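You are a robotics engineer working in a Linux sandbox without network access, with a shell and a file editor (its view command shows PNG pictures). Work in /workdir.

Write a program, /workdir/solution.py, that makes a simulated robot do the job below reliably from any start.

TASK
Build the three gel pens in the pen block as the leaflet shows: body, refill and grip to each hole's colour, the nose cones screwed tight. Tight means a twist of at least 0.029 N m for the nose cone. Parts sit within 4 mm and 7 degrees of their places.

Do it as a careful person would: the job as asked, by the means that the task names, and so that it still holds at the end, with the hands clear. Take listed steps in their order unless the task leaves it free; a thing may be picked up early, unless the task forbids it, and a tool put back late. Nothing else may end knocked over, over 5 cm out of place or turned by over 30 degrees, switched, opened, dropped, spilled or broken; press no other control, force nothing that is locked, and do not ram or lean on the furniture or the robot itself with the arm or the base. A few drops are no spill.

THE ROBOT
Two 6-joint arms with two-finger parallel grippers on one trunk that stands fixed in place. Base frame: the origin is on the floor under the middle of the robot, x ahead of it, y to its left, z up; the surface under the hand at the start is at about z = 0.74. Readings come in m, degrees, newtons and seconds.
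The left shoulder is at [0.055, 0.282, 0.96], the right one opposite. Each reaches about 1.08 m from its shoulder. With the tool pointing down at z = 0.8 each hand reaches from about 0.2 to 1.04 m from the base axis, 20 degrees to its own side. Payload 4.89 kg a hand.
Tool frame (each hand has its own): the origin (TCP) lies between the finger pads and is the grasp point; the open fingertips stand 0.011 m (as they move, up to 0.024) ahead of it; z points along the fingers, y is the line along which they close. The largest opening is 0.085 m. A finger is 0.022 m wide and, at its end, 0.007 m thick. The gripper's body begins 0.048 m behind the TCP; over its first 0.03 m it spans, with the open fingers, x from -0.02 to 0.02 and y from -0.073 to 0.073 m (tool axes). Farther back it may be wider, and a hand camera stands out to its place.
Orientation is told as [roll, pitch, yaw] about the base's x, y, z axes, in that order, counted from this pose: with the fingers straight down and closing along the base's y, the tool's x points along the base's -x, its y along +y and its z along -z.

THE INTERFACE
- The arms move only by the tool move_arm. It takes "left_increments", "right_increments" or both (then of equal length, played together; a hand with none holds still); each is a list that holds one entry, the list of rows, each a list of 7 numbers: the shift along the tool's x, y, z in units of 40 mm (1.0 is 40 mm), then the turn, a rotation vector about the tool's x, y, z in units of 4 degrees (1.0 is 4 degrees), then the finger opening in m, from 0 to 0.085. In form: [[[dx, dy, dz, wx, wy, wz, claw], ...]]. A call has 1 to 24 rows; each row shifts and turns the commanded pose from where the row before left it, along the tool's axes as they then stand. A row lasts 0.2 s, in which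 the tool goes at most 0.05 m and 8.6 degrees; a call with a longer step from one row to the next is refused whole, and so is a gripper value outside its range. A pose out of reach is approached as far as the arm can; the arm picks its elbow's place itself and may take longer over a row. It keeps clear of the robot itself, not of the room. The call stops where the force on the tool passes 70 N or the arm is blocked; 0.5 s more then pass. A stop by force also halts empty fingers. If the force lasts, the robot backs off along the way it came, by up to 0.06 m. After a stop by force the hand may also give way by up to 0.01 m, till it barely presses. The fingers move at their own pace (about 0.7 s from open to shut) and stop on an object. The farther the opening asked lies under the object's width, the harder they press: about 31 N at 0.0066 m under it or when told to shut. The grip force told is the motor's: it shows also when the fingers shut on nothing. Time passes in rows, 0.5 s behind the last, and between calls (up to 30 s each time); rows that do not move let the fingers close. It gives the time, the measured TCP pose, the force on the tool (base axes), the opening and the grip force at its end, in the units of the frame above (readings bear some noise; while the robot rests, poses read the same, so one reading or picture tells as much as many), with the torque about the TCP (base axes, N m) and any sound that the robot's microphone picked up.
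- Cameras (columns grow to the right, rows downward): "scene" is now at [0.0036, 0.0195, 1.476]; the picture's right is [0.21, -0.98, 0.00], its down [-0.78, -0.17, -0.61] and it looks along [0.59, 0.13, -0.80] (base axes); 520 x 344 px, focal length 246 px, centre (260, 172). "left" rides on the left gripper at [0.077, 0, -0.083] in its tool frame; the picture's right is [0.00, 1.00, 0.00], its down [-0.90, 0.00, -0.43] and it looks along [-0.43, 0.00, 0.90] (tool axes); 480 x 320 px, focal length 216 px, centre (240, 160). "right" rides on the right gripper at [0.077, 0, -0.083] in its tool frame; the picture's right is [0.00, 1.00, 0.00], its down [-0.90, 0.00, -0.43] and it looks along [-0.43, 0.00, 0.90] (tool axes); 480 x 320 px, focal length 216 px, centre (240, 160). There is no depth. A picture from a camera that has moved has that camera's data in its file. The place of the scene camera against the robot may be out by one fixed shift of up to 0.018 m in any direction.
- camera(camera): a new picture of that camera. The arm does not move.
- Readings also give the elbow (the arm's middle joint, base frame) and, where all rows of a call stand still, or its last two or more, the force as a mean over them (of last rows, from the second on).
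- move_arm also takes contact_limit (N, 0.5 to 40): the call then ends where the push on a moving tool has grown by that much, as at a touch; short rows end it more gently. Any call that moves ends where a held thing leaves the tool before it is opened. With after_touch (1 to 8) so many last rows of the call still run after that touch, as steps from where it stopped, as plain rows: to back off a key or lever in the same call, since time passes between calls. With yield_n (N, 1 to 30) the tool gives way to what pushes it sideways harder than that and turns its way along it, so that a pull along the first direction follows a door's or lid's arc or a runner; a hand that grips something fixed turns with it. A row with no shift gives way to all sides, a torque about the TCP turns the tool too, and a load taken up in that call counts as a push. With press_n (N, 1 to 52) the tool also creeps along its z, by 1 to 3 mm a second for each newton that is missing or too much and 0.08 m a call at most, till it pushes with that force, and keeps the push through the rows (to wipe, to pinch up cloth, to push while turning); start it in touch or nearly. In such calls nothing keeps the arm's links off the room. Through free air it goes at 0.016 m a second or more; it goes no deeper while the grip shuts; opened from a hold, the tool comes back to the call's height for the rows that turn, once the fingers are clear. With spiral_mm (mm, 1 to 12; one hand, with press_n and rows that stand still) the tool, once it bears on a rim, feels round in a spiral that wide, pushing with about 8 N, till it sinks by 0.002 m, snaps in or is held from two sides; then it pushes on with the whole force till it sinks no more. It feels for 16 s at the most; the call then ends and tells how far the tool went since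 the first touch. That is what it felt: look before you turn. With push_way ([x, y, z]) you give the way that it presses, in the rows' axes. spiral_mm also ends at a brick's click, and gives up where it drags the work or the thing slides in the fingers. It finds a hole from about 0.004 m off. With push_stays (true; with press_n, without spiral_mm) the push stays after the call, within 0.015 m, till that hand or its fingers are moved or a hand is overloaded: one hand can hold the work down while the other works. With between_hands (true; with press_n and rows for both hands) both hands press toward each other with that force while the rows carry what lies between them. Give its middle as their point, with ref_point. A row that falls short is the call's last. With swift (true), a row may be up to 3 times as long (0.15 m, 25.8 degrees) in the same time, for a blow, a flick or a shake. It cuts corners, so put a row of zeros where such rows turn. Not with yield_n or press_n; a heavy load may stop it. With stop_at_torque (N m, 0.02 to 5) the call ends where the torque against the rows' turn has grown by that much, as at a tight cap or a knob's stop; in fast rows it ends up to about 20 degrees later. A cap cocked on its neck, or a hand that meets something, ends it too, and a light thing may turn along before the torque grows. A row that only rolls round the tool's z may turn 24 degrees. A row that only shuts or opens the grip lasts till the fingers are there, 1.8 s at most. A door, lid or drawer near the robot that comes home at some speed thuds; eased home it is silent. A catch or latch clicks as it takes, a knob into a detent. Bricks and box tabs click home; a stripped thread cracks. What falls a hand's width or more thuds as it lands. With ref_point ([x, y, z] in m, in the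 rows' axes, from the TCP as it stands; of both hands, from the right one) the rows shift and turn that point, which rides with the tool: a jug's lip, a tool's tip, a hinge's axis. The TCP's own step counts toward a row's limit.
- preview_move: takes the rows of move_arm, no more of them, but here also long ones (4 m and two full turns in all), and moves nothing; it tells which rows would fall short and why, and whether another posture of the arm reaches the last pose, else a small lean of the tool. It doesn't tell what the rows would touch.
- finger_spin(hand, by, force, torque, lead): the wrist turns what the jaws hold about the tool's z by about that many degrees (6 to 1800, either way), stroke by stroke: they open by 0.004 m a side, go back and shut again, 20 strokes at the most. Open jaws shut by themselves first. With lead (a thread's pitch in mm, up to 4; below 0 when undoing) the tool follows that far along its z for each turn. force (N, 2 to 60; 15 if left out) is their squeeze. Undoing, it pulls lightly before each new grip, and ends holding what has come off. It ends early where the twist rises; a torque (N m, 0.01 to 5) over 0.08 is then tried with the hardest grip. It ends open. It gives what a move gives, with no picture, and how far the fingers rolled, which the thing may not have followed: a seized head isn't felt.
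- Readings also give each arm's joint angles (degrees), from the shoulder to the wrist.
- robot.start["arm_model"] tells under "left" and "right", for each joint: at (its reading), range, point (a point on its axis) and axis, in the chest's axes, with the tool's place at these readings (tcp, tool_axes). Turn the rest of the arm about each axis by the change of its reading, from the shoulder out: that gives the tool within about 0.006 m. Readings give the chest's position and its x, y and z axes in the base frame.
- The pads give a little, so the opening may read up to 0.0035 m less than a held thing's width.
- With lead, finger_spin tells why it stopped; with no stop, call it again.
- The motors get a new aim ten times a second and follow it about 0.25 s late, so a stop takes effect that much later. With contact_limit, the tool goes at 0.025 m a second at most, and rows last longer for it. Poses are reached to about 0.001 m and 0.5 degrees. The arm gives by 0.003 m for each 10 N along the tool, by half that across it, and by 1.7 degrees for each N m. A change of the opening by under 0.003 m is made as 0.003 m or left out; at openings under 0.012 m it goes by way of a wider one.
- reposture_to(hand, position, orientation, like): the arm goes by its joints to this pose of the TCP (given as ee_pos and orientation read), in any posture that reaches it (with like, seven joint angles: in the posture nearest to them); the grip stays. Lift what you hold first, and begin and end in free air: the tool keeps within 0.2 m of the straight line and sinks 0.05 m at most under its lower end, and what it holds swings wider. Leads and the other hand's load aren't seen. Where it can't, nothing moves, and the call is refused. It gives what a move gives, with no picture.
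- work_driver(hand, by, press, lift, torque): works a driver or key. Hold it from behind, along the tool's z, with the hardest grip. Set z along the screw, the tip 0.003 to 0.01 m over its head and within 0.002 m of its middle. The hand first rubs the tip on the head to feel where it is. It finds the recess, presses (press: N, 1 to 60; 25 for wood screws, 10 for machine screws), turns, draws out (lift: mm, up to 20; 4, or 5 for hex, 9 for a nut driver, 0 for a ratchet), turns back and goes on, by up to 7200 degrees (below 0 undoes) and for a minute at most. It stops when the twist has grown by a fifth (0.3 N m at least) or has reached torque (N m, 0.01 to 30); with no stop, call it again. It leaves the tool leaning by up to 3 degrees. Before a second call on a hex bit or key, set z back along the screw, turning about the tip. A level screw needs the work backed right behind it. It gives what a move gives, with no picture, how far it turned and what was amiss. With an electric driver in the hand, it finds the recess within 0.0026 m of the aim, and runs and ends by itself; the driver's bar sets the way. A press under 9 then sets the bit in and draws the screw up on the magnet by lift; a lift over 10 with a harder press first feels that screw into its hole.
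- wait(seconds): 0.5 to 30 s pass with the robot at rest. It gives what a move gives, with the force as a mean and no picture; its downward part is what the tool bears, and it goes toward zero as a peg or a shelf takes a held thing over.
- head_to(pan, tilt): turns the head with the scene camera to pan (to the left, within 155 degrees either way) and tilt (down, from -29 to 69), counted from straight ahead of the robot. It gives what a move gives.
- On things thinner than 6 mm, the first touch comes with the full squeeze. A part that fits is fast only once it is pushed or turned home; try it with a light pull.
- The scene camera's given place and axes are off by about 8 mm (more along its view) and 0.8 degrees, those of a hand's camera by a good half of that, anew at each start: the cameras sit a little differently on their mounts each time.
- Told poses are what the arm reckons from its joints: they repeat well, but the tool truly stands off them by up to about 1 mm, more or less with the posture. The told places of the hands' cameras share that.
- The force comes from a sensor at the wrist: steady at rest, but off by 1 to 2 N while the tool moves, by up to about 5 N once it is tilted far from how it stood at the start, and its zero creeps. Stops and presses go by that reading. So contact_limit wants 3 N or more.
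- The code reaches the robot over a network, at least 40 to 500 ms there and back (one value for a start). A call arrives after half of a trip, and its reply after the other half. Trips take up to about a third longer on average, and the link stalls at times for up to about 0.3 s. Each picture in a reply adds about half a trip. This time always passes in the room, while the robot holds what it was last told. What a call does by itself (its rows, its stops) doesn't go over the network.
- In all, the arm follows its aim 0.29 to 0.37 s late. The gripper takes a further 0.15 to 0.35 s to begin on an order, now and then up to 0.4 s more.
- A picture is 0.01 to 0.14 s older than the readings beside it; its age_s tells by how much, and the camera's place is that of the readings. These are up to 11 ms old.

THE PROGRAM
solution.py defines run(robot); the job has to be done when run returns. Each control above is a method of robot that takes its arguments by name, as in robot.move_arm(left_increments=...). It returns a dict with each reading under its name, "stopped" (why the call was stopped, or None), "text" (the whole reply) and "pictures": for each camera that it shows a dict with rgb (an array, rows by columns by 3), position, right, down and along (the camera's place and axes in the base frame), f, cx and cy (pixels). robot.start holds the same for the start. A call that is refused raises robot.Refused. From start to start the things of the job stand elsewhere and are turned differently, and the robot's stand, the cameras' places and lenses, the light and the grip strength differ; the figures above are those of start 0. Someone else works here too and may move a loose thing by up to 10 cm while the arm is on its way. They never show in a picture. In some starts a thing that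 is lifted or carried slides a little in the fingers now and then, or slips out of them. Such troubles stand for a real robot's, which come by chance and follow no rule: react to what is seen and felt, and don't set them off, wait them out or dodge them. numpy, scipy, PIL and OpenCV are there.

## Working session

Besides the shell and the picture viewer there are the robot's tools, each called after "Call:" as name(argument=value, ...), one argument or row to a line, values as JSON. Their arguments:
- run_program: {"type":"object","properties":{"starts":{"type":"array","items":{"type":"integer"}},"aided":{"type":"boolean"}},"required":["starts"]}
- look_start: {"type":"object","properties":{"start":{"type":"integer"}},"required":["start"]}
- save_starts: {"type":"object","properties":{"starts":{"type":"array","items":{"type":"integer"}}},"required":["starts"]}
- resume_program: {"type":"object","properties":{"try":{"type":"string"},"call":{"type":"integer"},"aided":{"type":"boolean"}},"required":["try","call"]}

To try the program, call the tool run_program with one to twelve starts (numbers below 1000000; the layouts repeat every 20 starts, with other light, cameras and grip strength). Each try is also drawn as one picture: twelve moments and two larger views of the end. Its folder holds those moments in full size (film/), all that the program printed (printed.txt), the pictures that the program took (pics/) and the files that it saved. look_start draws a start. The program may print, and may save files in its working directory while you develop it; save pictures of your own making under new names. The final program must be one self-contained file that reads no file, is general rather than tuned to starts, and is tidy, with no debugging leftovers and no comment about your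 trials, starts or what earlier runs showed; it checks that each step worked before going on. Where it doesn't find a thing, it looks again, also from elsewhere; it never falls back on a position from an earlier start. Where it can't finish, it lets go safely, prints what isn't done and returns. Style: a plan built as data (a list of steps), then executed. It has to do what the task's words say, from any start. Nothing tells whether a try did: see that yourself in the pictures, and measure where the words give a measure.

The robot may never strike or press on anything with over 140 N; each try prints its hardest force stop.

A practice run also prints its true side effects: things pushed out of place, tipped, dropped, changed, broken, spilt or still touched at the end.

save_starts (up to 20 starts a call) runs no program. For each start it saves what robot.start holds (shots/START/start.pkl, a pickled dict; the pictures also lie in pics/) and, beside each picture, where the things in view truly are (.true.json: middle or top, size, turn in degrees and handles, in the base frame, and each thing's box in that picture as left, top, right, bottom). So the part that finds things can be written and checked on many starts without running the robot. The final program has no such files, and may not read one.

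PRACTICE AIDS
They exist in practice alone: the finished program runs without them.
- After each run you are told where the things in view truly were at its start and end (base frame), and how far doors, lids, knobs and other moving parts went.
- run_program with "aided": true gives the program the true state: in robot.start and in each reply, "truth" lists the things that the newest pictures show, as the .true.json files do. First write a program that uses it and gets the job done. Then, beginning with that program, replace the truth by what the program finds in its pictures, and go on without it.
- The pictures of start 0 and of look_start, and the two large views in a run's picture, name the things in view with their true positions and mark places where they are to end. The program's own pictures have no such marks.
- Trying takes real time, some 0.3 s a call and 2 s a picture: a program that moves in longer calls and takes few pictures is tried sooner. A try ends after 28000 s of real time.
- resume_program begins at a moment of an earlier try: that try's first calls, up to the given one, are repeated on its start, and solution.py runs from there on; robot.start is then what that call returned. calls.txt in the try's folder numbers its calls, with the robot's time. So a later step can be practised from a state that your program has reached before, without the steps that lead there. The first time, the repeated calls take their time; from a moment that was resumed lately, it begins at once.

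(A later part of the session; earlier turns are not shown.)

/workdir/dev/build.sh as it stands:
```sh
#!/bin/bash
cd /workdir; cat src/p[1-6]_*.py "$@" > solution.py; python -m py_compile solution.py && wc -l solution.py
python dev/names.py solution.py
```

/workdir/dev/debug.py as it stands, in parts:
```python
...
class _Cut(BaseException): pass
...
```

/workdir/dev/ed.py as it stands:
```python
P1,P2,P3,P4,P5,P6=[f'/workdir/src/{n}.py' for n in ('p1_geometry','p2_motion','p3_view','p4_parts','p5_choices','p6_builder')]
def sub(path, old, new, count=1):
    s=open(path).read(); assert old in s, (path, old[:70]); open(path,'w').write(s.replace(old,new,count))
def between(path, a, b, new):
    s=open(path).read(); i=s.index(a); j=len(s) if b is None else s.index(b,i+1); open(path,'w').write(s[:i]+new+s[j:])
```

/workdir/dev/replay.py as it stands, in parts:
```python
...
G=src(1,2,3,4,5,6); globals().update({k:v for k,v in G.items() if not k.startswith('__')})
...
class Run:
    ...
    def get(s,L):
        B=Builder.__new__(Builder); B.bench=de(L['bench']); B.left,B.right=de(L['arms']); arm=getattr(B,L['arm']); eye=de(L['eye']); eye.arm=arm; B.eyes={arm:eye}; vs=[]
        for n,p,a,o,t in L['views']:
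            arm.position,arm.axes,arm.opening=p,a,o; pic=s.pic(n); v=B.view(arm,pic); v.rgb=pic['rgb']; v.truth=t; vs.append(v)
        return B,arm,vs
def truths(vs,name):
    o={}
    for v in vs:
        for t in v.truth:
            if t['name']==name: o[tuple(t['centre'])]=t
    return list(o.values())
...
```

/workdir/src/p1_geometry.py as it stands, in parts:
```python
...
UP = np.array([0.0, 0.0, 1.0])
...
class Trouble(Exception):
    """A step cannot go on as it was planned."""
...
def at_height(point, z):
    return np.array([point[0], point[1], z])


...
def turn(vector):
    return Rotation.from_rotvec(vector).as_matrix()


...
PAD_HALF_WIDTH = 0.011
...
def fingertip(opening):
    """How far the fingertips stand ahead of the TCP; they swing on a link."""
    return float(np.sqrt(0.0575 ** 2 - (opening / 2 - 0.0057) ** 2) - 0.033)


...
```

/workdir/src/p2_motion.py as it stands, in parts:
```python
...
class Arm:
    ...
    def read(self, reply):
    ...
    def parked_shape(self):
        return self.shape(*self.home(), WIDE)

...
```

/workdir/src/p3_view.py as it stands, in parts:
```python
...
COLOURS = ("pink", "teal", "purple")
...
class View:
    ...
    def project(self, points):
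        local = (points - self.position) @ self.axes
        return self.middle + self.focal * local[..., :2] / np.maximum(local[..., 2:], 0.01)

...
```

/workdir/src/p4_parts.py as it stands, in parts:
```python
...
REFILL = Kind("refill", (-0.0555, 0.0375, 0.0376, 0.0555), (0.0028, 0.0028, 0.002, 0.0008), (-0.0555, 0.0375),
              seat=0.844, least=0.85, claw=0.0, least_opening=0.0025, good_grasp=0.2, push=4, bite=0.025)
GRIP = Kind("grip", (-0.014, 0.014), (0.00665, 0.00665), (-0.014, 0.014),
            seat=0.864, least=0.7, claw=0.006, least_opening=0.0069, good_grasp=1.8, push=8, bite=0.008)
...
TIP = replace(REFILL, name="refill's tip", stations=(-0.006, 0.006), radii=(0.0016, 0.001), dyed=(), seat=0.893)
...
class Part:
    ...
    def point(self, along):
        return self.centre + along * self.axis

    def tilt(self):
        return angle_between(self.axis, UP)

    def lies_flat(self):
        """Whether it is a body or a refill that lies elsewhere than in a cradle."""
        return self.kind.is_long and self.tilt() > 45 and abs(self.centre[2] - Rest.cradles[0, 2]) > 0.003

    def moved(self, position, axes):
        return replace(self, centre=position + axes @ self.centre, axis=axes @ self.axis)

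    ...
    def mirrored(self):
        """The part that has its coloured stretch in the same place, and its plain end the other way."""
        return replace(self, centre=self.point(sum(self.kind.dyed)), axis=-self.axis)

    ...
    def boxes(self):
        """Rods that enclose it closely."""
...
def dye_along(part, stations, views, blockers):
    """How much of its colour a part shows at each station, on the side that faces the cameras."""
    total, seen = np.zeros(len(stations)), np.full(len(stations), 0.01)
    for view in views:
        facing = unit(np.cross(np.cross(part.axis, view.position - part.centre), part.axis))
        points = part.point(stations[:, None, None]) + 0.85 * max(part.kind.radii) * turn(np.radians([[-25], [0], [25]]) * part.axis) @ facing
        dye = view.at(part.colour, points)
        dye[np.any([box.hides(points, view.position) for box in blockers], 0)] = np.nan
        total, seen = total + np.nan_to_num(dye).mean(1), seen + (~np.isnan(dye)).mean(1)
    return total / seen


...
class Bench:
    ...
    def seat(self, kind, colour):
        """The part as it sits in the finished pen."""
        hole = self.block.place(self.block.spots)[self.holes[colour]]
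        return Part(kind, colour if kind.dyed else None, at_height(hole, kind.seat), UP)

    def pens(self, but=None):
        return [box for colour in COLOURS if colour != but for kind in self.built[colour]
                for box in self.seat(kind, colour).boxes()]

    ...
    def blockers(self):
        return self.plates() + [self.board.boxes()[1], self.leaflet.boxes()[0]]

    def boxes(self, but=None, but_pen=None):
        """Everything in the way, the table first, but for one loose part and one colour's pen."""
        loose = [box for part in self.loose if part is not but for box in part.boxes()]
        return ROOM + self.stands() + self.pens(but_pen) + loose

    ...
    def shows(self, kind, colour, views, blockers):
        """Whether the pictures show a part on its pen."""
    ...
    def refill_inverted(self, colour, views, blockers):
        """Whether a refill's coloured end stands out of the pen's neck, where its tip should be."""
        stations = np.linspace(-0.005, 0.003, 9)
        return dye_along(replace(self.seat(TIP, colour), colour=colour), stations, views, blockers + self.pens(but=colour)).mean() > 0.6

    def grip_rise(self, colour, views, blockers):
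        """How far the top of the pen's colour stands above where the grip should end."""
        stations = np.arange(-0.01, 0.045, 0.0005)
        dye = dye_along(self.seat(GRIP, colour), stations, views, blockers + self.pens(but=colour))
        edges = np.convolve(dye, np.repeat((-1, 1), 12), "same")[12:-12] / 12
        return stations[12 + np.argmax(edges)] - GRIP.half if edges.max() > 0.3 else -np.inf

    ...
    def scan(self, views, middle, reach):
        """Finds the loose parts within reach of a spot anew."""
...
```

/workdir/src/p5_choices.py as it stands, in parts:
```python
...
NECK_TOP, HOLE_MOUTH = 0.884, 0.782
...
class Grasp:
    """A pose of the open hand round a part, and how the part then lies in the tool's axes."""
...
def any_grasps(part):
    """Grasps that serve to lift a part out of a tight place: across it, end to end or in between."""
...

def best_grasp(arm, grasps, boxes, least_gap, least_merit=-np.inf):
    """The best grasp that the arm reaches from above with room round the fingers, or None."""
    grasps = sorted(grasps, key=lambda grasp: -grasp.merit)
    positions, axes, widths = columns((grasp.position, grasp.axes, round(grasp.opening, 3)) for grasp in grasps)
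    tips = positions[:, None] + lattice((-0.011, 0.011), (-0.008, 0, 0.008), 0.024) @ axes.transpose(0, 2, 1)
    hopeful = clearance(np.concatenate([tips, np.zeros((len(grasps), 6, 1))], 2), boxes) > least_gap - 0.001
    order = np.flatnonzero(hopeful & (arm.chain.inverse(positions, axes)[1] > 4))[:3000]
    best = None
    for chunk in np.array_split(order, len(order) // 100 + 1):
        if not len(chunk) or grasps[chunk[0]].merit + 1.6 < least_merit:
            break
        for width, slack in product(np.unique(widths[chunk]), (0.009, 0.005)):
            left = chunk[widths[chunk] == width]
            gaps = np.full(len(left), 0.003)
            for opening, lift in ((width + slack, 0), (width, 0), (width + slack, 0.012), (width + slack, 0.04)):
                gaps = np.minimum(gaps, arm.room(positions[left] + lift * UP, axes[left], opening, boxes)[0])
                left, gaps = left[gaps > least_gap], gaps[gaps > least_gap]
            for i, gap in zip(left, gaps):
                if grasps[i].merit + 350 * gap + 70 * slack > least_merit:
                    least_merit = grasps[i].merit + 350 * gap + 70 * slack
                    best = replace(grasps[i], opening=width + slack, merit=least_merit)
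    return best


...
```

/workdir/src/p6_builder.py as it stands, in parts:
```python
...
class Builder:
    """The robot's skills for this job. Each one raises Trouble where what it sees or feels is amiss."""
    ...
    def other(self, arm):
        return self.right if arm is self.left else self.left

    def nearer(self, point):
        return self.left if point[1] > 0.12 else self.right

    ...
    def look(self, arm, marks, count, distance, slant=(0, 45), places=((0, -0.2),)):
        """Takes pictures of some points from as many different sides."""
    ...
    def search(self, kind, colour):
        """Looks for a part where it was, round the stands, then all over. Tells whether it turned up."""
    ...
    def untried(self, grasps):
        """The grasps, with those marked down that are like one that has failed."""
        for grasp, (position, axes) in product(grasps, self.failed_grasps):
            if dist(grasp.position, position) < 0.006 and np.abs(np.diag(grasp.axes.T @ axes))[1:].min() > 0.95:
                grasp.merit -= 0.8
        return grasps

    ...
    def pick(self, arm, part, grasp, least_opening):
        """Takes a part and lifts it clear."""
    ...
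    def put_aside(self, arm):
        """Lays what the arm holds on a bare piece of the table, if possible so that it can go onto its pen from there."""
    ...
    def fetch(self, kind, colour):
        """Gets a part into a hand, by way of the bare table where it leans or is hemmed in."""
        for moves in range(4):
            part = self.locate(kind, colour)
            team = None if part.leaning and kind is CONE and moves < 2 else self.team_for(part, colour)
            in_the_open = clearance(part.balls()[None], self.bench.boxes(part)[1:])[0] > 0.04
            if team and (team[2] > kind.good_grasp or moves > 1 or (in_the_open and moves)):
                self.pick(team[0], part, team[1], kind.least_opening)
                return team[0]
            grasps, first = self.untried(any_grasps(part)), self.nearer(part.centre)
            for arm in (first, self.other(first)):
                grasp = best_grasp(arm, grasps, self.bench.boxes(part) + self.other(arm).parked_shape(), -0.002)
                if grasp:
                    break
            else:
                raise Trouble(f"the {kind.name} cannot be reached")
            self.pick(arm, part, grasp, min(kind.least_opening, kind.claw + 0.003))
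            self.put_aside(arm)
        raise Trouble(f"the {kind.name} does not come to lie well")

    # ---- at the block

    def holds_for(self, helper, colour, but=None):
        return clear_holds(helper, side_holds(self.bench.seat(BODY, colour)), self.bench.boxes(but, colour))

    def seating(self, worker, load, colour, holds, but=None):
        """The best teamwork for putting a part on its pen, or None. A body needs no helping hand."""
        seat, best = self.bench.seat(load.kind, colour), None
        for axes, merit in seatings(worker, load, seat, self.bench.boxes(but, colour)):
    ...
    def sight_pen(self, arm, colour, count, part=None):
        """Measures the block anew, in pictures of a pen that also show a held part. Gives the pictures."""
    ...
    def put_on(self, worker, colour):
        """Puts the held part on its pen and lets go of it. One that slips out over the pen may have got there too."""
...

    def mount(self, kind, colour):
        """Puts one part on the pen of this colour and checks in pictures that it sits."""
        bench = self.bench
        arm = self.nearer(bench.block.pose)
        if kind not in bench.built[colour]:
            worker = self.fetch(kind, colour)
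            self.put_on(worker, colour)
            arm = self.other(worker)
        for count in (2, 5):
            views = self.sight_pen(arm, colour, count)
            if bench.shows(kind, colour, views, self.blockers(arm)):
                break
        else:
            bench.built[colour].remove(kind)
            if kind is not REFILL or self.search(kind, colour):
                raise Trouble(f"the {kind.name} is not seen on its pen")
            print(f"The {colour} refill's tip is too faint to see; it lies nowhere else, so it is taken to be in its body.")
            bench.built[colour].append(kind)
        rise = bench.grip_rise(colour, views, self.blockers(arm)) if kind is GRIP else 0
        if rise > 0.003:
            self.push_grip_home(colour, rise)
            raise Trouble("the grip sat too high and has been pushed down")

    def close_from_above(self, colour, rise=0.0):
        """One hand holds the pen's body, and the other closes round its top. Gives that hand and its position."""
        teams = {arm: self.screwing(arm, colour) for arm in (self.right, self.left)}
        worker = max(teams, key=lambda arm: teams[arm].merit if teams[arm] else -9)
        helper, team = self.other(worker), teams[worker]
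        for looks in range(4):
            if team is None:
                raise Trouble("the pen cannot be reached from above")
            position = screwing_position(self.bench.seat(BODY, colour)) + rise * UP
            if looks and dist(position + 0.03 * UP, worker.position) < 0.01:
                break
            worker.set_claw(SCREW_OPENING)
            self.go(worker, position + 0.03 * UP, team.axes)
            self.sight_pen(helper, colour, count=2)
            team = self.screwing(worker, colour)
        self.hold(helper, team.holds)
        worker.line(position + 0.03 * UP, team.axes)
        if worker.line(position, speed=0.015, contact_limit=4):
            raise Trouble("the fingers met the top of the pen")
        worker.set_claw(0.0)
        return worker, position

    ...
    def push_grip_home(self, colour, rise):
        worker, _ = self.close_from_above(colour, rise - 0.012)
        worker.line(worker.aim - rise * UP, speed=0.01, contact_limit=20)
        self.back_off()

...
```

```bash
cd /workdir; export OMP_NUM_THREADS=1 OPENBLAS_NUM_THREADS=1; python3 - <<'E'
exec(open('/workdir/dev/ed.py').read())
sub(P4,'''        return self.kind.is_long and self.tilt() > 45 and abs''','''        return self.kind.is_long and 45 < self.tilt() < 135 and abs''')
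sub(P4,'''        stations = np.linspace(-0.005, 0.003, 9)
        return dye_along(replace(self.seat(TIP, colour), colour=colour), stations, views, blockers + self.pens(but=colour)).mean() > 0.6''',
'''        end = replace(self.seat(TIP, colour), colour=colour)
        return dye_along(end, np.linspace(-0.005, 0.003, 9), views, blockers + self.pens(but=colour)).mean() > 0.72''')
sub(P4,'''        points = part.point(stations[:, None, None]) + 0.85 * max(part.kind.radii) * turn(np.radians([[-25], [0], [25]]) * part.axis) @ facing''',
'''        outward = turn(np.radians([[-25], [0], [25]]) * part.axis) @ facing
        points = part.point(stations[:, None, None]) + 0.85 * max(part.kind.radii) * outward''')
sub(P5,'''def best_grasp(''','''def drawing_grasps(refill):
    """Slanting grasps of a refill in its body, with the pads' lowest corner just over the neck."""
    grasps, width = [], 2 * max(REFILL.radii)
    for axes in (attitude(yaw, pitch) for yaw in range(0, 360, 15) for pitch in (-45, 45)):
        corner = -np.sign(axes[2, 0]) * PAD_HALF_WIDTH, 0, fingertip(width)
        position = at_height(refill.centre, NECK_TOP + 0.0025) - axes @ corner
        grasps.append(Grasp(position, axes, width, refill.moved(-axes.T @ position, axes.T)))
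    return grasps


def best_grasp(''')
between(P6,'''            grasps, first = self.untried(any_grasps(part))''','''    # ---- at the block''','''            self.move_aside(part, any_grasps(part), self.bench.boxes(part))
        raise Trouble(f"the {kind.name} does not come to lie well")

    def move_aside(self, part, grasps, boxes):
        """Takes a part in the best of these grasps and lays it on the bare table."""
        grasps, first = self.untried(grasps), self.nearer(part.centre)
        for arm in (first, self.other(first)):
            grasp = best_grasp(arm, grasps, boxes + self.other(arm).parked_shape(), -0.002)
            if grasp:
                self.pick(arm, part, grasp, min(part.kind.least_opening, part.kind.claw + 0.003))
                return self.put_aside(arm)
        raise Trouble(f"the {part.kind.name} cannot be reached")

''')
between(P6,'''    def mount(self''','''    def close_from_above''','''    def mount(self, kind, colour):
        """Puts one part on the pen of this colour and checks in pictures that it sits."""
        bench = self.bench
        arm = self.nearer(bench.block.pose)
        if kind not in bench.built[colour]:
            worker = self.fetch(kind, colour)
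            self.put_on(worker, colour)
            arm = self.other(worker)
        for count in (2, 5):
            views = self.sight_pen(arm, colour, count)
            inverted = kind is REFILL and bench.refill_inverted(colour, views, self.blockers(arm))
            if bench.shows(kind, colour, views, self.blockers(arm)) and not inverted:
                break
        else:
            if inverted:
                self.draw_refill(colour)
                raise Trouble("the refill was the wrong way round and has been drawn out")
            bench.built[colour].remove(kind)
            if kind is not REFILL or self.search(kind, colour):
                raise Trouble(f"the {kind.name} is not seen on its pen")
            print(f"The {colour} refill's tip is too faint to see; it lies nowhere else, so it is taken to be in its body.")
            bench.built[colour].append(kind)
        rise = bench.grip_rise(colour, views, self.blockers(arm)) if kind is GRIP else 0
        if rise > 0.003:
            self.push_grip_home(colour, rise)
            raise Trouble("the grip sat too high and has been pushed down")

    def draw_refill(self, colour):
        refill = replace(self.bench.seat(REFILL, colour), axis=-UP)
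        self.bench.built[colour].remove(REFILL)
        try:
            self.move_aside(refill, drawing_grasps(refill), self.bench.boxes(but_pen=colour))
        except Trouble:
            if self.left.load is None and self.right.load is None:
                self.bench.built[colour].append(REFILL)     # the next look at the pen tells whether it is still there
            raise

''')
E
cat > dev/flip.py <<'E'


# ======== development only: lays a refill down and misreads its direction once
_F = dict(state=0)
_fetch0, _rwr0, _put0 = Builder.fetch, right_way_round, Builder.put_on
def _fetch(b, kind, colour):
    if kind is GRIP: raise _Cut()
    if kind is REFILL and colour == COLOURS[int(abs(sum(b.robot.start['left_ee_pos'])) * 1e4) % 3] and _F['state'] == 0:
        _F['state'] = 1; b.put_aside(_fetch0(b, kind, colour))
    return _fetch0(b, kind, colour)
def right_way_round(part, *a):
    o = _rwr0(part, *a)
    return o.mirrored() if _F['state'] == 1 and part.kind is REFILL and part.tilt() > 45 else o
def _put(b, *a):
    if _F['state'] == 1: _F['state'] = 2
    return _put0(b, *a)
Builder.fetch, Builder.put_on = _fetch, _put
E
dev/build.sh dev/debug.py dev/flip.py; grep -n "def _cut\|_Cut" dev/debug.py | head -3; cat dev/smokeall.sh; grep -n "located\|pick \|!!!\|block moved\|pen block" runs/030_start42/log.txt | grep -i "moved" | head; grep -E '!!!' runs/030_start40/log.txt runs/030_start46/log.txt | cut -c1-170
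```

```text
2190 solution.py
unused: []
8:class _Cut(BaseException): pass
15:            if s.t > _CAP or s.bad > 24: raise _Cut()
87:    except (Exception, _Cut): _tb.print_exc(file=sys.stdout, limit=-3)
#!/bin/bash
cd /workdir; export OMP_NUM_THREADS=1 OPENBLAS_NUM_THREADS=1
printf '%s\n' "$@" | xargs -P2 -n1 python -W ignore dev/smoke.py 2>&1 | sed -E 's/(aside n ){5,}/aside n ×many /' | cut -c1-330
runs/030_start40/log.txt:[129 p39 376s] !!! mount body teal: the body slipped out of the left hand
runs/030_start40/log.txt:[266 p66 769s] !!! mount refill pink: the refill slipped out of the right hand
runs/030_start40/log.txt:[290 p74 846s] !!! mount refill pink: the refill cannot be reached
runs/030_start40/log.txt:[305 p77 925s] !!! mount refill pink: the fingers met something on the way to the refill
runs/030_start40/log.txt:[322 p80 986s] !!! mount refill pink: the fingers met something on the way to the refill
runs/030_start40/log.txt:[340 p83 1050s] !!! mount refill pink: the fingers met something on the way to the refill
runs/030_start40/log.txt:[351 p86 1084s] !!! mount refill pink: the refill cannot be reached
runs/030_start40/log.txt:[368 p89 1150s] !!! mount refill teal: the refill slipped out of the right hand
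runs/030_start40/log.txt:[511 p116 1535s] !!! mount grip teal: the grip slipped out of the right hand
runs/030_start40/log.txt:[663 p150 1955s] !!! mount nose cone teal: the nose cone is not seen on its pen
runs/030_start40/log.txt:[690 p156 2050s] !!! mount nose cone teal: the fingers met something on the way to the nose cone
runs/030_start46/log.txt:[85 p31 235s] !!! mount body pink: the body slipped out of the left hand
runs/030_start46/log.txt:[292 p79 802s] !!! mount refill teal: the refill slipped out of the right hand
runs/030_start46/log.txt:[496 p154 1440s] !!! mount refill teal: no refill is to be found
runs/030_start46/log.txt:[605 p173 1783s] !!! mount grip purple: the grip slipped out of the right hand
runs/030_start46/log.txt:[729 p207 2155s] !!! mount nose cone pink: the nose cone slipped out of the right hand
```

```bash
cd /workdir; grep -nE "moved [0-9]+$|rings .* n[0-9] \[" runs/030_start42/log.txt | awk '{print}' | grep -B1 -A1 -E "moved [0-9]+$" | cut -c1-150; sed -n '/^\[6[0-9][0-9] /p' runs/030_start40/log.txt | cut -c1-220 | head -50; grep -E "refill|survey" runs/030_start46/log.txt | sed -n '8,40p' | cut -c1-170
```

```text
11:[66 p26 177s]   rings 1.00 n8 [599.7 189.6] bias [ 0.   0.  -0.3]
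13:[80 p31 216s]   parts board moved 5
16:[94 p36 268s]   pen rest moved 9
33:[148 p50 424s]   rings 0.89 n3 [599.6 189. ] bias [-0.4  0.6 -0.3]
[601 p135 1801s]    move_arm right [482.7  98.2 902.4] op=0.0133 F=[0.7, 5.9, -6.7] Mz=0.75 stop=touch []
[602 p135 1809s]    move_arm right [483.5  98.1 868.1] op=0.0133 F=[0.9, 7.2, -6.1] Mz=0.87 stop=sank ['the right tool went since the first touch: [0.0007, -0.0002, -0.0341]']
[603 p135 1810s]   inserted bottom [468.9 112.  851.9] op 0.0133
[613 p137 1829s]   rings 0.88 n2 [489.  163.4] bias [0.  0.  0.4]
[613 p137 1829s]   shows grip n2 True [('body', 818, 0, 0, 0), ('refill', 843, 0, 0, 0), ('grip', 864, 0, 0, 0)] rise 0.0
[613 p137 1829s] == mount ['nose cone', 'teal'] cpu 376
[632 p143 1873s]  located  nose cone [525.2 -36.7 755.2] tilt 103 hd 42 sc 0.57 err [-0.8  0.3  0.2] truth tilt 103
[632 p143 1873s]   team ('left', 1.47)
[632 p143 1873s]  pick left at [526.8 -35.1 778.5] merit 1.47 open 22 lean -60 down 43 roll 0 load [-14.2   0.   18.6]
[641 p143 1907s]   picked op 0.0128 sq 38.7
[642 p143 1913s] DROP nose cone from [ 492.9  151.2 1010.6]
[643 p143 1914s]    move_arm left [ 470.7  157.2 1010.3] op=0.0249 F=[-2.2, -1.2, -4.7] Mz=0.15 stop=None ['heard: thud']
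[650 p145 1928s]   rings 0.85 n2 [489.1 163.6] bias [-0.7 -0.  -0.2]
[650 p145 1928s]   shows nose cone n2 False [('body', 818, 0, 1, 0), ('refill', 843, 0, 1, 0), ('grip', 864, 0, 1, 0)]
[663 p150 1955s]   rings 0.75 n5 [489.4 163.4] bias [-0.7 -0.  -0.2]
[663 p150 1955s]   shows nose cone n5 False [('body', 818, 0, 0, 0), ('refill', 843, 0, 0, 0), ('grip', 864, 0, 0, 0)]
[663 p150 1955s] !!! mount nose cone teal: the nose cone is not seen on its pen
[663 p150 1955s] == clear_hands [] cpu 395
[669 p150 1969s] == mount ['nose cone', 'teal'] cpu 395
[684 p156 2010s]   parts board moved 4
[684 p156 2010s]  located  nose cone [ 529.3 -111.4  755.2] tilt 103 hd -99 sc 0.55 err [-0.7 -0.4  0.2] truth tilt 103
[684 p156 2010s]   team None
[684 p156 2010s]  pick right at [ 529.4 -111.3  775.4] merit 1.53 open 33 lean -180 down 0 roll 0 load [ 0.  -0.1 20.2]
[689 p156 2048s]    move_arm right [ 528.3 -111.1  778.6] op=0.0331 F=[0.4, -0.2, 0.7] Mz=0.03 stop=touch []
[690 p156 2050s] !!! mount nose cone teal: the fingers met something on the way to the nose cone
[690 p156 2050s] == clear_hands [] cpu 424
[691 p156 2054s] == mount ['nose cone', 'teal'] cpu 425
[262 p71 710s]  search refill teal
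[277 p76 753s]  survey [597.3 -14.2]: pug 1.70, ter 0.97, pur 1.21, pig 1.58, teg 1.03, n 0.71, n 0.49, n 0.36
[283 p79 778s]  located teal refill [596.9 -14.1 808.5] tilt 0 hd 91 sc 0.94 err [-1.1 -0.1  0.5] truth tilt 0
[290 p79 800s] DROP refill from [609.   24.2 887.1]
Putting on the refill: the refill slipped out of the right hand
[292 p79 802s] !!! mount refill teal: the refill slipped out of the right hand
put in the teal refill: the refill slipped out of the right hand
[295 p79 811s] == mount ['refill', 'teal'] cpu 132
[295 p79 811s]  search refill teal
[309 p84 849s]  survey [608.8  24.1]: pug 1.70, n 0.71, n 0.49, pur 1.08, pig 1.55, teg 1.02, n 0.40
[320 p89 889s]  survey [551.1 -62.7]: pur 1.16, pig 1.64, teg 1.09, pug 1.72, n 0.73, n 0.56, n 0.35
[335 p94 943s]  survey [590.3 146.9]: pur 1.16, teg 1.09, pug 1.72, n 0.73, n 0.56, n 0.35, pig 1.44
[350 p99 989s]  survey [629.  -14.2]: pug 1.72, n 0.73, n 0.56, pig 1.44, pur 1.18, teg 1.13
[364 p104 1038s]  survey [ 633.  -104.2]: pug 1.72, n 0.73, n 0.56, pig 1.44, pur 1.07, teg 1.36, n 0.38
[376 p109 1075s]  survey [420.  50.]: pug 1.72, n 0.56, pur 1.07, teg 1.36, n 0.38, pig 1.47, n 0.73
[388 p114 1116s]  survey [ 420. -170.]: pur 1.07, teg 1.36, n 0.38, pig 1.47, pug 1.68, n 0.75, n 0.52
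[401 p119 1156s]  survey [420. 270.]: pur 1.07, teg 1.36, n 0.38, pig 1.47, pug 1.68, n 0.75, n 0.52
[414 p124 1190s]  survey [ 420. -390.]: pur 1.07, teg 1.36, n 0.38, pig 1.47, pug 1.68, n 0.75, n 0.52
[426 p129 1219s]  survey [420. 490.]: pur 1.07, teg 1.36, n 0.38, pig 1.47, pug 1.68, n 0.75, n 0.52
[439 p134 1251s]  survey [620.  50.]: pug 1.68, n 0.75, n 0.52, pur 1.06, pig 1.43, teg 1.05, n 0.37
[453 p139 1302s]  survey [ 620. -170.]: n 0.75, pig 1.43, pur 1.12, teg 1.10, pug 1.68, n 0.47
[468 p144 1355s]  survey [620. 270.]: n 0.75, pig 1.43, pur 1.12, teg 1.10, pug 1.68, n 0.47
[482 p149 1400s]  survey [ 620. -390.]: n 0.75, pig 1.43, pur 1.12, teg 1.10, pug 1.68, n 0.47
[496 p154 1440s]  survey [620. 490.]: n 0.75, pig 1.43, pur 1.12, teg 1.10, pug 1.68, n 0.47, n 0.35
[496 p154 1440s] !!! mount refill teal: no refill is to be found
put in the teal refill: no refill is to be found
[497 p154 1451s] == mount ['refill', 'purple'] cpu 290
[504 p157 1469s]  located purple refill [599.1 -59.4 808.6] tilt 0 hd 112 sc 1.15 err [ 0.1 -0.4  0.6] truth tilt 0
[543 p162 1577s]   shows refill n2 True [('body', 818, 0, 0, 0), ('refill', 843, 1, 0, 0)]
[585 p170 1689s]   shows grip n2 True [('body', 818, 0, 1, 0), ('refill', 843, 0, 1, 0), ('grip', 864, -1, 1, 0)] rise 0.0
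[618 p178 1813s]  survey [ 369.5 -159.8]: n 0.47, n 0.35, pug 1.72, n 0.76
[678 p189 2015s]   shows grip n2 True [('body', 818, 0, -1, 0), ('refill', 843, 0, 0, 0), ('grip', 864, -1, 0, 180)] rise 1.0
[856 p231 2596s]  survey [577.9  93.6]: n 0.50, n 0.40
```

Call:
run_program(
  starts=[52,53,54],
  aided=true,
)

```text
start 52: the program ran to its end; ended at 1165 s after 435 calls; force stops 0; side effects: none; picture: runs/031_start52/film.png
truly, at the start (base frame, m): pen block middle [0.535, 0.13, 0.761], turned -178.0 degrees; gel pen body middle [0.543, 0.353, 0.766], turned -153.0 degrees; gel refill middle [0.608, -0.162, 0.808], turned 90.0 degrees; pen grip middle [0.525, -0.089, 0.764], turned -138.0 degrees; gel pen body middle [0.583, 0.374, 0.766], turned -153.0 degrees; gel refill middle [0.608, -0.072, 0.808], turned 90.0 degrees; pen grip middle [0.518, -0.142, 0.764], turned -65.0 degrees; gel pen body middle [0.503, 0.333, 0.766], turned -153.0 degrees; gel refill middle [0.608, -0.117, 0.808], turned 90.0 degrees; pen grip middle [0.643, -0.041, 0.746], turned -86.0 degrees; nose cone middle [0.516, -0.036, 0.751], turned -7.0 degrees; nose cone middle [0.589, 0.0, 0.745], turned 66.0 degrees; nose cone middle [0.477, -0.122, 0.745], turned -47.0 degrees; folded purple t-shirt middle [0.73, -0.329, 0.771], turned -89.0 degrees; folded purple t-shirt middle [0.74, -0.325, 0.75], turned -91.0 degrees; gel pen leaflet middle [0.785, 0.169, 0.873], turned -82.0 degrees
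truly, at the end (base frame, m): pen block middle [0.535, 0.129, 0.761], turned -178.0 degrees; gel pen body middle [0.59, 0.131, 0.818], turned -45.0 degrees; gel refill middle [0.59, 0.131, 0.843], turned 84.0 degrees; pen grip middle [0.524, -0.089, 0.764], turned -138.0 degrees; gel pen body middle [0.535, 0.129, 0.818], turned -12.0 degrees; gel refill middle [0.535, 0.129, 0.843], turned -109.0 degrees; pen grip middle [0.518, -0.142, 0.764], turned -65.0 degrees; gel pen body middle [0.48, 0.127, 0.818], turned 101.0 degrees; gel refill middle [0.48, 0.128, 0.843], turned 60.0 degrees; pen grip middle [0.643, -0.041, 0.746], turned -86.0 degrees; nose cone middle [0.516, -0.036, 0.751], turned -8.0 degrees; nose cone middle [0.589, 0.0, 0.745], turned 66.0 degrees; nose cone middle [0.477, -0.122, 0.745], turned -47.0 degrees; pen rest middle [0.543, 0.354, 0.752], turned -63.0 degrees; gel pen leaflet middle [0.785, 0.169, 0.873], turned -82.0 degrees; pen parts board middle [0.557, -0.118, 0.76], turned -90.0 degrees
1 troubles; <run_path>._Cut ; last: mount grip pink

start 53: the program ran to its end; ended at 1262 s after 446 calls; force stops 0; side effects: none; picture: runs/031_start53/film.png
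truly, at the start (base frame, m): pen block middle [0.616, 0.128, 0.761], turned 4.0 degrees; gel pen body middle [0.573, 0.3, 0.766], turned 150.0 degrees; gel refill middle [0.65, -0.14, 0.808], turned 96.0 degrees; pen grip middle [0.563, -0.037, 0.756], turned -40.0 degrees; gel pen body middle [0.612, 0.277, 0.766], turned 150.0 degrees; gel refill middle [0.641, -0.05, 0.808], turned 96.0 degrees; pen grip middle [0.611, -0.055, 0.764], turned 20.0 degrees; gel pen body middle [0.534, 0.323, 0.766], turned 150.0 degrees; gel refill middle [0.645, -0.095, 0.808], turned 96.0 degrees; pen grip middle [0.567, -0.106, 0.764], turned -132.0 degrees; nose cone middle [0.506, -0.076, 0.745], turned -12.0 degrees; nose cone middle [0.507, -0.101, 0.745], turned -169.0 degrees; nose cone middle [0.551, -0.176, 0.755], turned -82.0 degrees; pen rest middle [0.573, 0.3, 0.752], turned -120.0 degrees; gel pen leaflet middle [0.866, 0.111, 0.873], turned -78.0 degrees; pen parts board middle [0.596, -0.1, 0.76], turned -84.0 degrees
truly, at the end (base frame, m): pen block middle [0.614, 0.128, 0.761], turned 3.0 degrees; gel pen body middle [0.559, 0.125, 0.818], turned 0.0 degrees; gel refill middle [0.559, 0.125, 0.843], turned 79.0 degrees; gel pen body middle [0.614, 0.128, 0.818], turned -120.0 degrees; gel refill middle [0.613, 0.128, 0.843], turned 96.0 degrees; gel pen body middle [0.668, 0.131, 0.818], turned -103.0 degrees; gel refill middle [0.668, 0.131, 0.843], turned 118.0 degrees; gel pen leaflet middle [0.866, 0.111, 0.873], turned -78.0 degrees; pen parts board middle [0.595, -0.101, 0.76], turned -85.0 degrees; pen rest middle [0.574, 0.3, 0.752], turned -120.0 degrees; purple t-shirt middle [0.773, 0.539, 0.773], its own corners (two of the hem, then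 the upper outer ends) [[0.758, 0.495, 0.741], [0.754, 0.55, 0.741], [0.754, 0.638, 0.741], [0.825, 0.494, 0.741]], the middle of its top edge [0.775, 0.569, 0.797], 19% lying open
1 troubles; <run_path>._Cut ; last: mount grip pink

start 54: the program ran to its end; ended at 1140 s after 424 calls; force stops 0; side effects: none; picture: runs/031_start54/film.png
truly, at the start (base frame, m): pen block middle [0.622, 0.259, 0.761], turned -42.0 degrees; gel pen body middle [0.586, 0.446, 0.766], turned 179.0 degrees; gel refill middle [0.65, -0.025, 0.808], turned 90.0 degrees; pen grip middle [0.679, 0.053, 0.754], turned -83.0 degrees; gel pen body middle [0.631, 0.445, 0.766], turned 179.0 degrees; gel refill middle [0.65, 0.065, 0.808], turned 90.0 degrees; pen grip middle [0.673, 0.111, 0.746], turned 163.0 degrees; gel pen body middle [0.541, 0.447, 0.766], turned 179.0 degrees; gel refill middle [0.65, 0.02, 0.808], turned 90.0 degrees; pen grip middle [0.538, 0.104, 0.754], turned 23.0 degrees; nose cone middle [0.588, -0.054, 0.755], turned -72.0 degrees; nose cone middle [0.569, 0.086, 0.755], turned 124.0 degrees; nose cone middle [0.698, -0.004, 0.745], turned 0.0 degrees; pen rest middle [0.586, 0.446, 0.752], turned -91.0 degrees; gel pen leaflet middle [0.861, 0.332, 0.873], turned -93.0 degrees; pen parts board middle [0.6, 0.02, 0.76], turned -90.0 degrees
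truly, at the end (base frame, m): pen block middle [0.621, 0.258, 0.761], turned -41.0 degrees; gel pen body middle [0.58, 0.294, 0.818], turned 15.0 degrees; gel refill middle [0.58, 0.294, 0.843], turned 8.0 degrees; pen grip middle [0.679, 0.053, 0.754], turned -83.0 degrees; gel pen body middle [0.621, 0.257, 0.818], turned -119.0 degrees; gel refill middle [0.621, 0.258, 0.843], turned -114.0 degrees; pen grip middle [0.673, 0.111, 0.746], turned 163.0 degrees; gel pen body middle [0.663, 0.221, 0.818], turned -121.0 degrees; gel refill middle [0.663, 0.221, 0.843], turned -50.0 degrees; pen grip middle [0.538, 0.104, 0.754], turned 23.0 degrees; nose cone middle [0.588, -0.054, 0.755], turned -72.0 degrees; nose cone middle [0.569, 0.086, 0.755], turned 124.0 degrees; nose cone middle [0.698, -0.004, 0.745], turned 0.0 degrees; gel pen leaflet middle [0.861, 0.332, 0.873], turned -93.0 degrees; pen rest middle [0.587, 0.446, 0.752], turned -91.0 degrees; pen parts board middle [0.6, 0.02, 0.76], turned -90.0 degrees
1 troubles; <run_path>._Cut ; last: mount grip pink
```

```bash
cd /workdir; for s in 52 53 54; do echo; grep -E "refill|put aside|!!!" runs/031_start$s/log.txt | grep -vE "^\S+ \S+ \S+ == " | cut -c1-170 | head -24; done; sed -n '/DROP refill/,/search/p' runs/030_start46/log.txt | head; grep -E "located teal refill" runs/030_start46/log.txt; sed -n '/\[85[0-9] /,/\[1009 /p' runs/030_start46/log.txt | grep -E "survey|==" | cut -c1-120
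```

```text
[195 p55 564s]  located pink refill [ 608.1 -162.2  808.5] tilt 0 hd 94 sc 1.13 err [ 0.1 -0.2  0.5] truth tilt 0
[233 p60 662s]   shows refill n2 True [('body', 818, 0, -1, 0), ('refill', 843, 0, -1, 0)]
[242 p63 685s]  located teal refill [607.5 -73.4 808.5] tilt 1 hd 51 sc 1.18 err [-0.5 -1.4  0.5] truth tilt 0
[250 p63 710s]  put aside
[271 p69 761s]  located teal refill [346.8 -40.4 742.8] tilt 90 hd 119 sc 1.34 err [-8.2 13.6 -0.2] truth tilt 90
[307 p74 843s]   shows refill n2 True [('body', 818, 0, -1, 0), ('refill', 843, 0, -1, 179)]
[320 p79 870s]   shows refill n5 True [('body', 818, 0, -1, 0), ('refill', 843, 0, -1, 179)]
[330 p79 898s]  put aside
[336 p79 914s] !!! mount refill teal: the refill was the wrong way round and has been drawn out
put in the teal refill: the refill was the wrong way round and has been drawn out
[351 p85 955s]  located teal refill [341.5  39.3 742.8] tilt 90 hd 120 sc 1.35 err [-0.5  0.3 -0.2] truth tilt 90
[389 p90 1045s]   shows refill n2 True [('body', 818, 0, -1, 0), ('refill', 843, 0, -1, 0)]
[399 p93 1072s]  located purple refill [ 607.4 -118.2  808.4] tilt 1 hd 64 sc 1.21 err [ 0.4 -1.2  0.4] truth tilt 0
[435 p98 1165s]   shows refill n2 True [('body', 818, 0, 0, 0), ('refill', 843, 0, -1, 0)]

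[189 p55 548s]  located pink refill [ 650.  -139.6  808.5] tilt 1 hd 107 sc 1.13 err [-0.   0.4  0.5] truth tilt 0
[226 p60 649s]   shows refill n2 True [('body', 818, 0, 1, 0), ('refill', 843, 0, 1, 0)]
[234 p63 672s]  located teal refill [640.8 -50.7 808.5] tilt 0 hd -29 sc 1.08 err [-0.2  0.3  0.5] truth tilt 0
[269 p68 771s]   shows refill n2 True [('body', 818, 0, 1, 0), ('refill', 843, 1, 1, 0)]
[278 p71 796s]  located purple refill [645.  -95.4 808.5] tilt 1 hd 151 sc 1.00 err [ 0.  -0.4  0.5] truth tilt 0
[285 p71 822s]  put aside
[307 p77 878s]  located purple refill [373.2 -68.  742.8] tilt 90 hd 120 sc 1.47 err [-8.8 15.  -0.2] truth tilt 90
[346 p82 985s]   shows refill n2 False [('body', 818, 0, 0, 0)]
[358 p87 1009s]   shows refill n5 False [('body', 818, 0, 1, 0)]
[358 p87 1009s]  search refill purple
[376 p92 1062s] !!! mount refill purple: the refill is not seen on its pen
put in the purple refill: the refill is not seen on its pen
[385 p95 1095s]  located purple refill [618.6 138.4 783.9] tilt 90 hd -36 sc 1.14 err [ 1.6 -0.6 -1.1] truth tilt 90
[395 p95 1129s]  put aside
[409 p98 1166s]  located purple refill [399.5 158.6 742.8] tilt 90 hd 80 sc 1.48 err [ 0.5  0.6 -0.2] truth tilt 90
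[446 p103 1262s]   shows refill n2 True [('body', 818, 1, 1, 0), ('refill', 843, 1, 1, 0)]

[189 p55 519s]  located pink refill [649.9 -24.7 808.6] tilt 0 hd -106 sc 1.22 err [-0.1  0.3  0.6] truth tilt 0
[196 p55 546s]  put aside
[218 p61 606s]  located pink refill [396.6   0.8 742.8] tilt 90 hd 141 sc 1.27 err [-11.4   9.8  -0.2] truth tilt 90
[253 p66 695s]   shows refill n2 True [('body', 818, 0, 0, 0), ('refill', 843, -1, 0, 179)]
[264 p71 717s]   shows refill n5 True [('body', 818, 0, 0, 0), ('refill', 843, -1, 0, 179)]
[274 p71 748s]  put aside
[280 p71 764s] !!! mount refill pink: the refill was the wrong way round and has been drawn out
put in the pink refill: the refill was the wrong way round and has been drawn out
[299 p77 811s]  located pink refill [400.5 301.6 742.8] tilt 90 hd -120 sc 1.33 err [ 0.5 -0.4 -0.2] truth tilt 90
[335 p82 894s]   shows refill n2 True [('body', 818, 0, 0, 0), ('refill', 843, -1, 0, 0)]
[342 p85 914s]  located teal refill [650.   65.7 808.5] tilt 1 hd -59 sc 1.24 err [0.  0.7 0.5] truth tilt 0
[379 p90 1018s]   shows refill n2 True [('body', 818, 1, 1, 0), ('refill', 843, 1, 0, 0)]
[388 p93 1043s]  located purple refill [650.   20.3 808.5] tilt 1 hd 131 sc 1.10 err [0.  0.3 0.5] truth tilt 0
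[424 p98 1139s]   shows refill n2 True [('body', 818, 0, 0, 0), ('refill', 843, 0, 0, 0)]
[290 p79 800s] DROP refill from [609.   24.2 887.1]
Putting on the refill: the refill slipped out of the right hand
[292 p79 802s] !!! mount refill teal: the refill slipped out of the right hand
put in the teal refill: the refill slipped out of the right hand
[292 p79 802s] == clear_hands [] cpu 132
[295 p79 811s] == mount ['refill', 'teal'] cpu 132
[295 p79 811s]  search refill teal
[283 p79 778s]  located teal refill [596.9 -14.1 808.5] tilt 0 hd 91 sc 0.94 err [-1.1 -0.1  0.5] truth tilt 0
[1009 p263 3120s]  located teal refill [547.4  10.9 752.8] tilt 90 hd -179 sc 1.24 err [-2.6 -0.1 -0.2] truth tilt 90
[856 p231 2596s]  survey [577.9  93.6]: n 0.50, n 0.40
[940 p248 2843s] == screw ['purple'] cpu 660
[969 p250 3007s] == mount ['refill', 'teal'] cpu 668
[987 p255 3056s]  survey [603.7 199.9]: n 0.40
[1002 p260 3097s]  survey [550.7 -61.6]: ter 1.36, teg 1.25, n 0.46
```

```bash
cd /workdir; export OMP_NUM_THREADS=1 OPENBLAS_NUM_THREADS=1; cat > /tmp/v.py <<'E'
exec(open('/workdir/dev/replay.py').read())
R=Run('030_start46'); tiles=[]
fn=G['find_near']
def spy(kind,colour,spot,*a):
    o=fn(kind,colour,spot,*a)
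    if kind is REFILL: print('   ',colour,spot*1000,'->',o.centre*1000,f'tilt {o.tilt():.0f} sc {o.score:.2f}')
    return o
G['find_near']=spy
for n,mid in ((309,(608.8,24.1)),(320,(551.1,-62.7)),(376,(420,50)),(439,(620,50))):
    L=[L for L in R.looks if L['n']==n][0]; B,arm,vs=R.get(L); m=np.array([*mid,750])/1000
    print(n,[ (t['name'][-6:],t['centre'],t['tilt']) for t in truths(vs,'gel refill')])
    B.bench.scan(vs,m,0.17)
    print('  ',[(p.colour,p.kind.name[0],(p.centre*1000).round().tolist(),round(float(p.score),2)) for p in B.bench.loose])
    if n<330:
        for v in vs[:3]:
            c=v.project(np.array([.55,.011,.753])).astype(int); im=np.pad(v.rgb,((90,90),(90,90),(0,0)))[c[1]:c[1]+180,c[0]:c[0]+180]; tiles.append(cv2.resize(im,None,fx=2.4,fy=2.4,interpolation=cv2.INTER_CUBIC))
Image.fromarray(np.vstack([np.hstack(tiles[i:i+3]) for i in range(0,len(tiles),3)])).save('/workdir/view/look.png')
E
python3 /tmp/v.py
```

```text
309 [('refill', [0.595, 0.054, 0.781], 44), ('refill', [0.599, -0.059, 0.808], 0), ('refill', [0.577, 0.094, 0.844], 1)]
    teal [626.8 -75.4 747. ] -> [ 597.4 -105.8  752.8] tilt 90 sc 0.31
    teal [604.3  29.6 747. ] -> [606.2  -0.5 752.8] tilt 90 sc 0.38
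   [('purple', 'g', [498.0, -166.0, 747.0], 1.7), (None, 'n', [457.0, -56.0, 745.0], 0.71), (None, 'n', [563.0, -148.0, 745.0], 0.49), ('purple', 'r', [600.0, -59.0, 808.0], 1.08), ('pink', 'g', [517.0, 8.0, 764.0], 1.55), ('teal', 'g', [624.0, -73.0, 756.0], 1.03), (None, 'n', [625.0, -30.0, 751.0], 0.35)]
320 [('refill', [0.595, 0.054, 0.781], 44), ('refill', [0.599, -0.059, 0.808], 0), ('refill', [0.577, 0.094, 0.844], 1)]
    teal [629.1 -72.2 747. ] -> [ 619.5 -100.6  752.8] tilt 90 sc 0.24
    teal [604.1  32.8 747. ] -> [590.6  62.4 783.9] tilt 90 sc 0.41
   [('purple', 'r', [599.0, -59.0, 808.0], 1.16), ('pink', 'g', [516.0, 8.0, 764.0], 1.64), ('teal', 'g', [627.0, -70.0, 754.0], 1.09), ('purple', 'g', [497.0, -166.0, 747.0], 1.72), (None, 'n', [457.0, -56.0, 745.0], 0.73), (None, 'n', [559.0, -145.0, 752.0], 0.55)]
376 [('refill', [0.577, 0.094, 0.844], 1), ('refill', [0.595, 0.054, 0.781], 44), ('refill', [0.599, -0.059, 0.808], 0)]
    teal [593.   63.  788.1] -> [588.3 100.1 783.9] tilt 90 sc 0.34
    teal [593.   83.  788.1] -> [588.3 100.1 783.9] tilt 90 sc 0.34
   [('purple', 'g', [497.0, -166.0, 747.0], 1.72), (None, 'n', [560.0, -145.0, 752.0], 0.56), ('purple', 'r', [599.0, -59.0, 808.0], 1.07), ('teal', 'g', [627.0, -70.0, 754.0], 1.36), (None, 'n', [626.0, -32.0, 752.0], 0.38), ('pink', 'g', [517.0, 9.0, 764.0], 1.47), (None, 'n', [457.0, -56.0, 745.0], 0.73)]
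439 [('refill', [0.595, 0.054, 0.781], 44), ('refill', [0.599, -0.059, 0.808], 0), ('refill', [0.577, 0.094, 0.844], 1)]
    teal [603.  28. 747.] -> [597.4  45.2 783.9] tilt 90 sc 0.41
    teal [625.5 -74.5 747. ] -> [618.9 -42.5 752.8] tilt 90 sc 0.23
   [('purple', 'g', [498.0, -166.0, 747.0], 1.68), (None, 'n', [457.0, -56.0, 745.0], 0.75), (None, 'n', [558.0, -145.0, 753.0], 0.52), ('purple', 'r', [600.0, -59.0, 808.0], 1.05), ('pink', 'g', [516.0, 8.0, 764.0], 1.43), ('teal', 'g', [627.0, -70.0, 754.0], 1.05), (None, 'n', [626.0, -30.0, 751.0], 0.37)]
```

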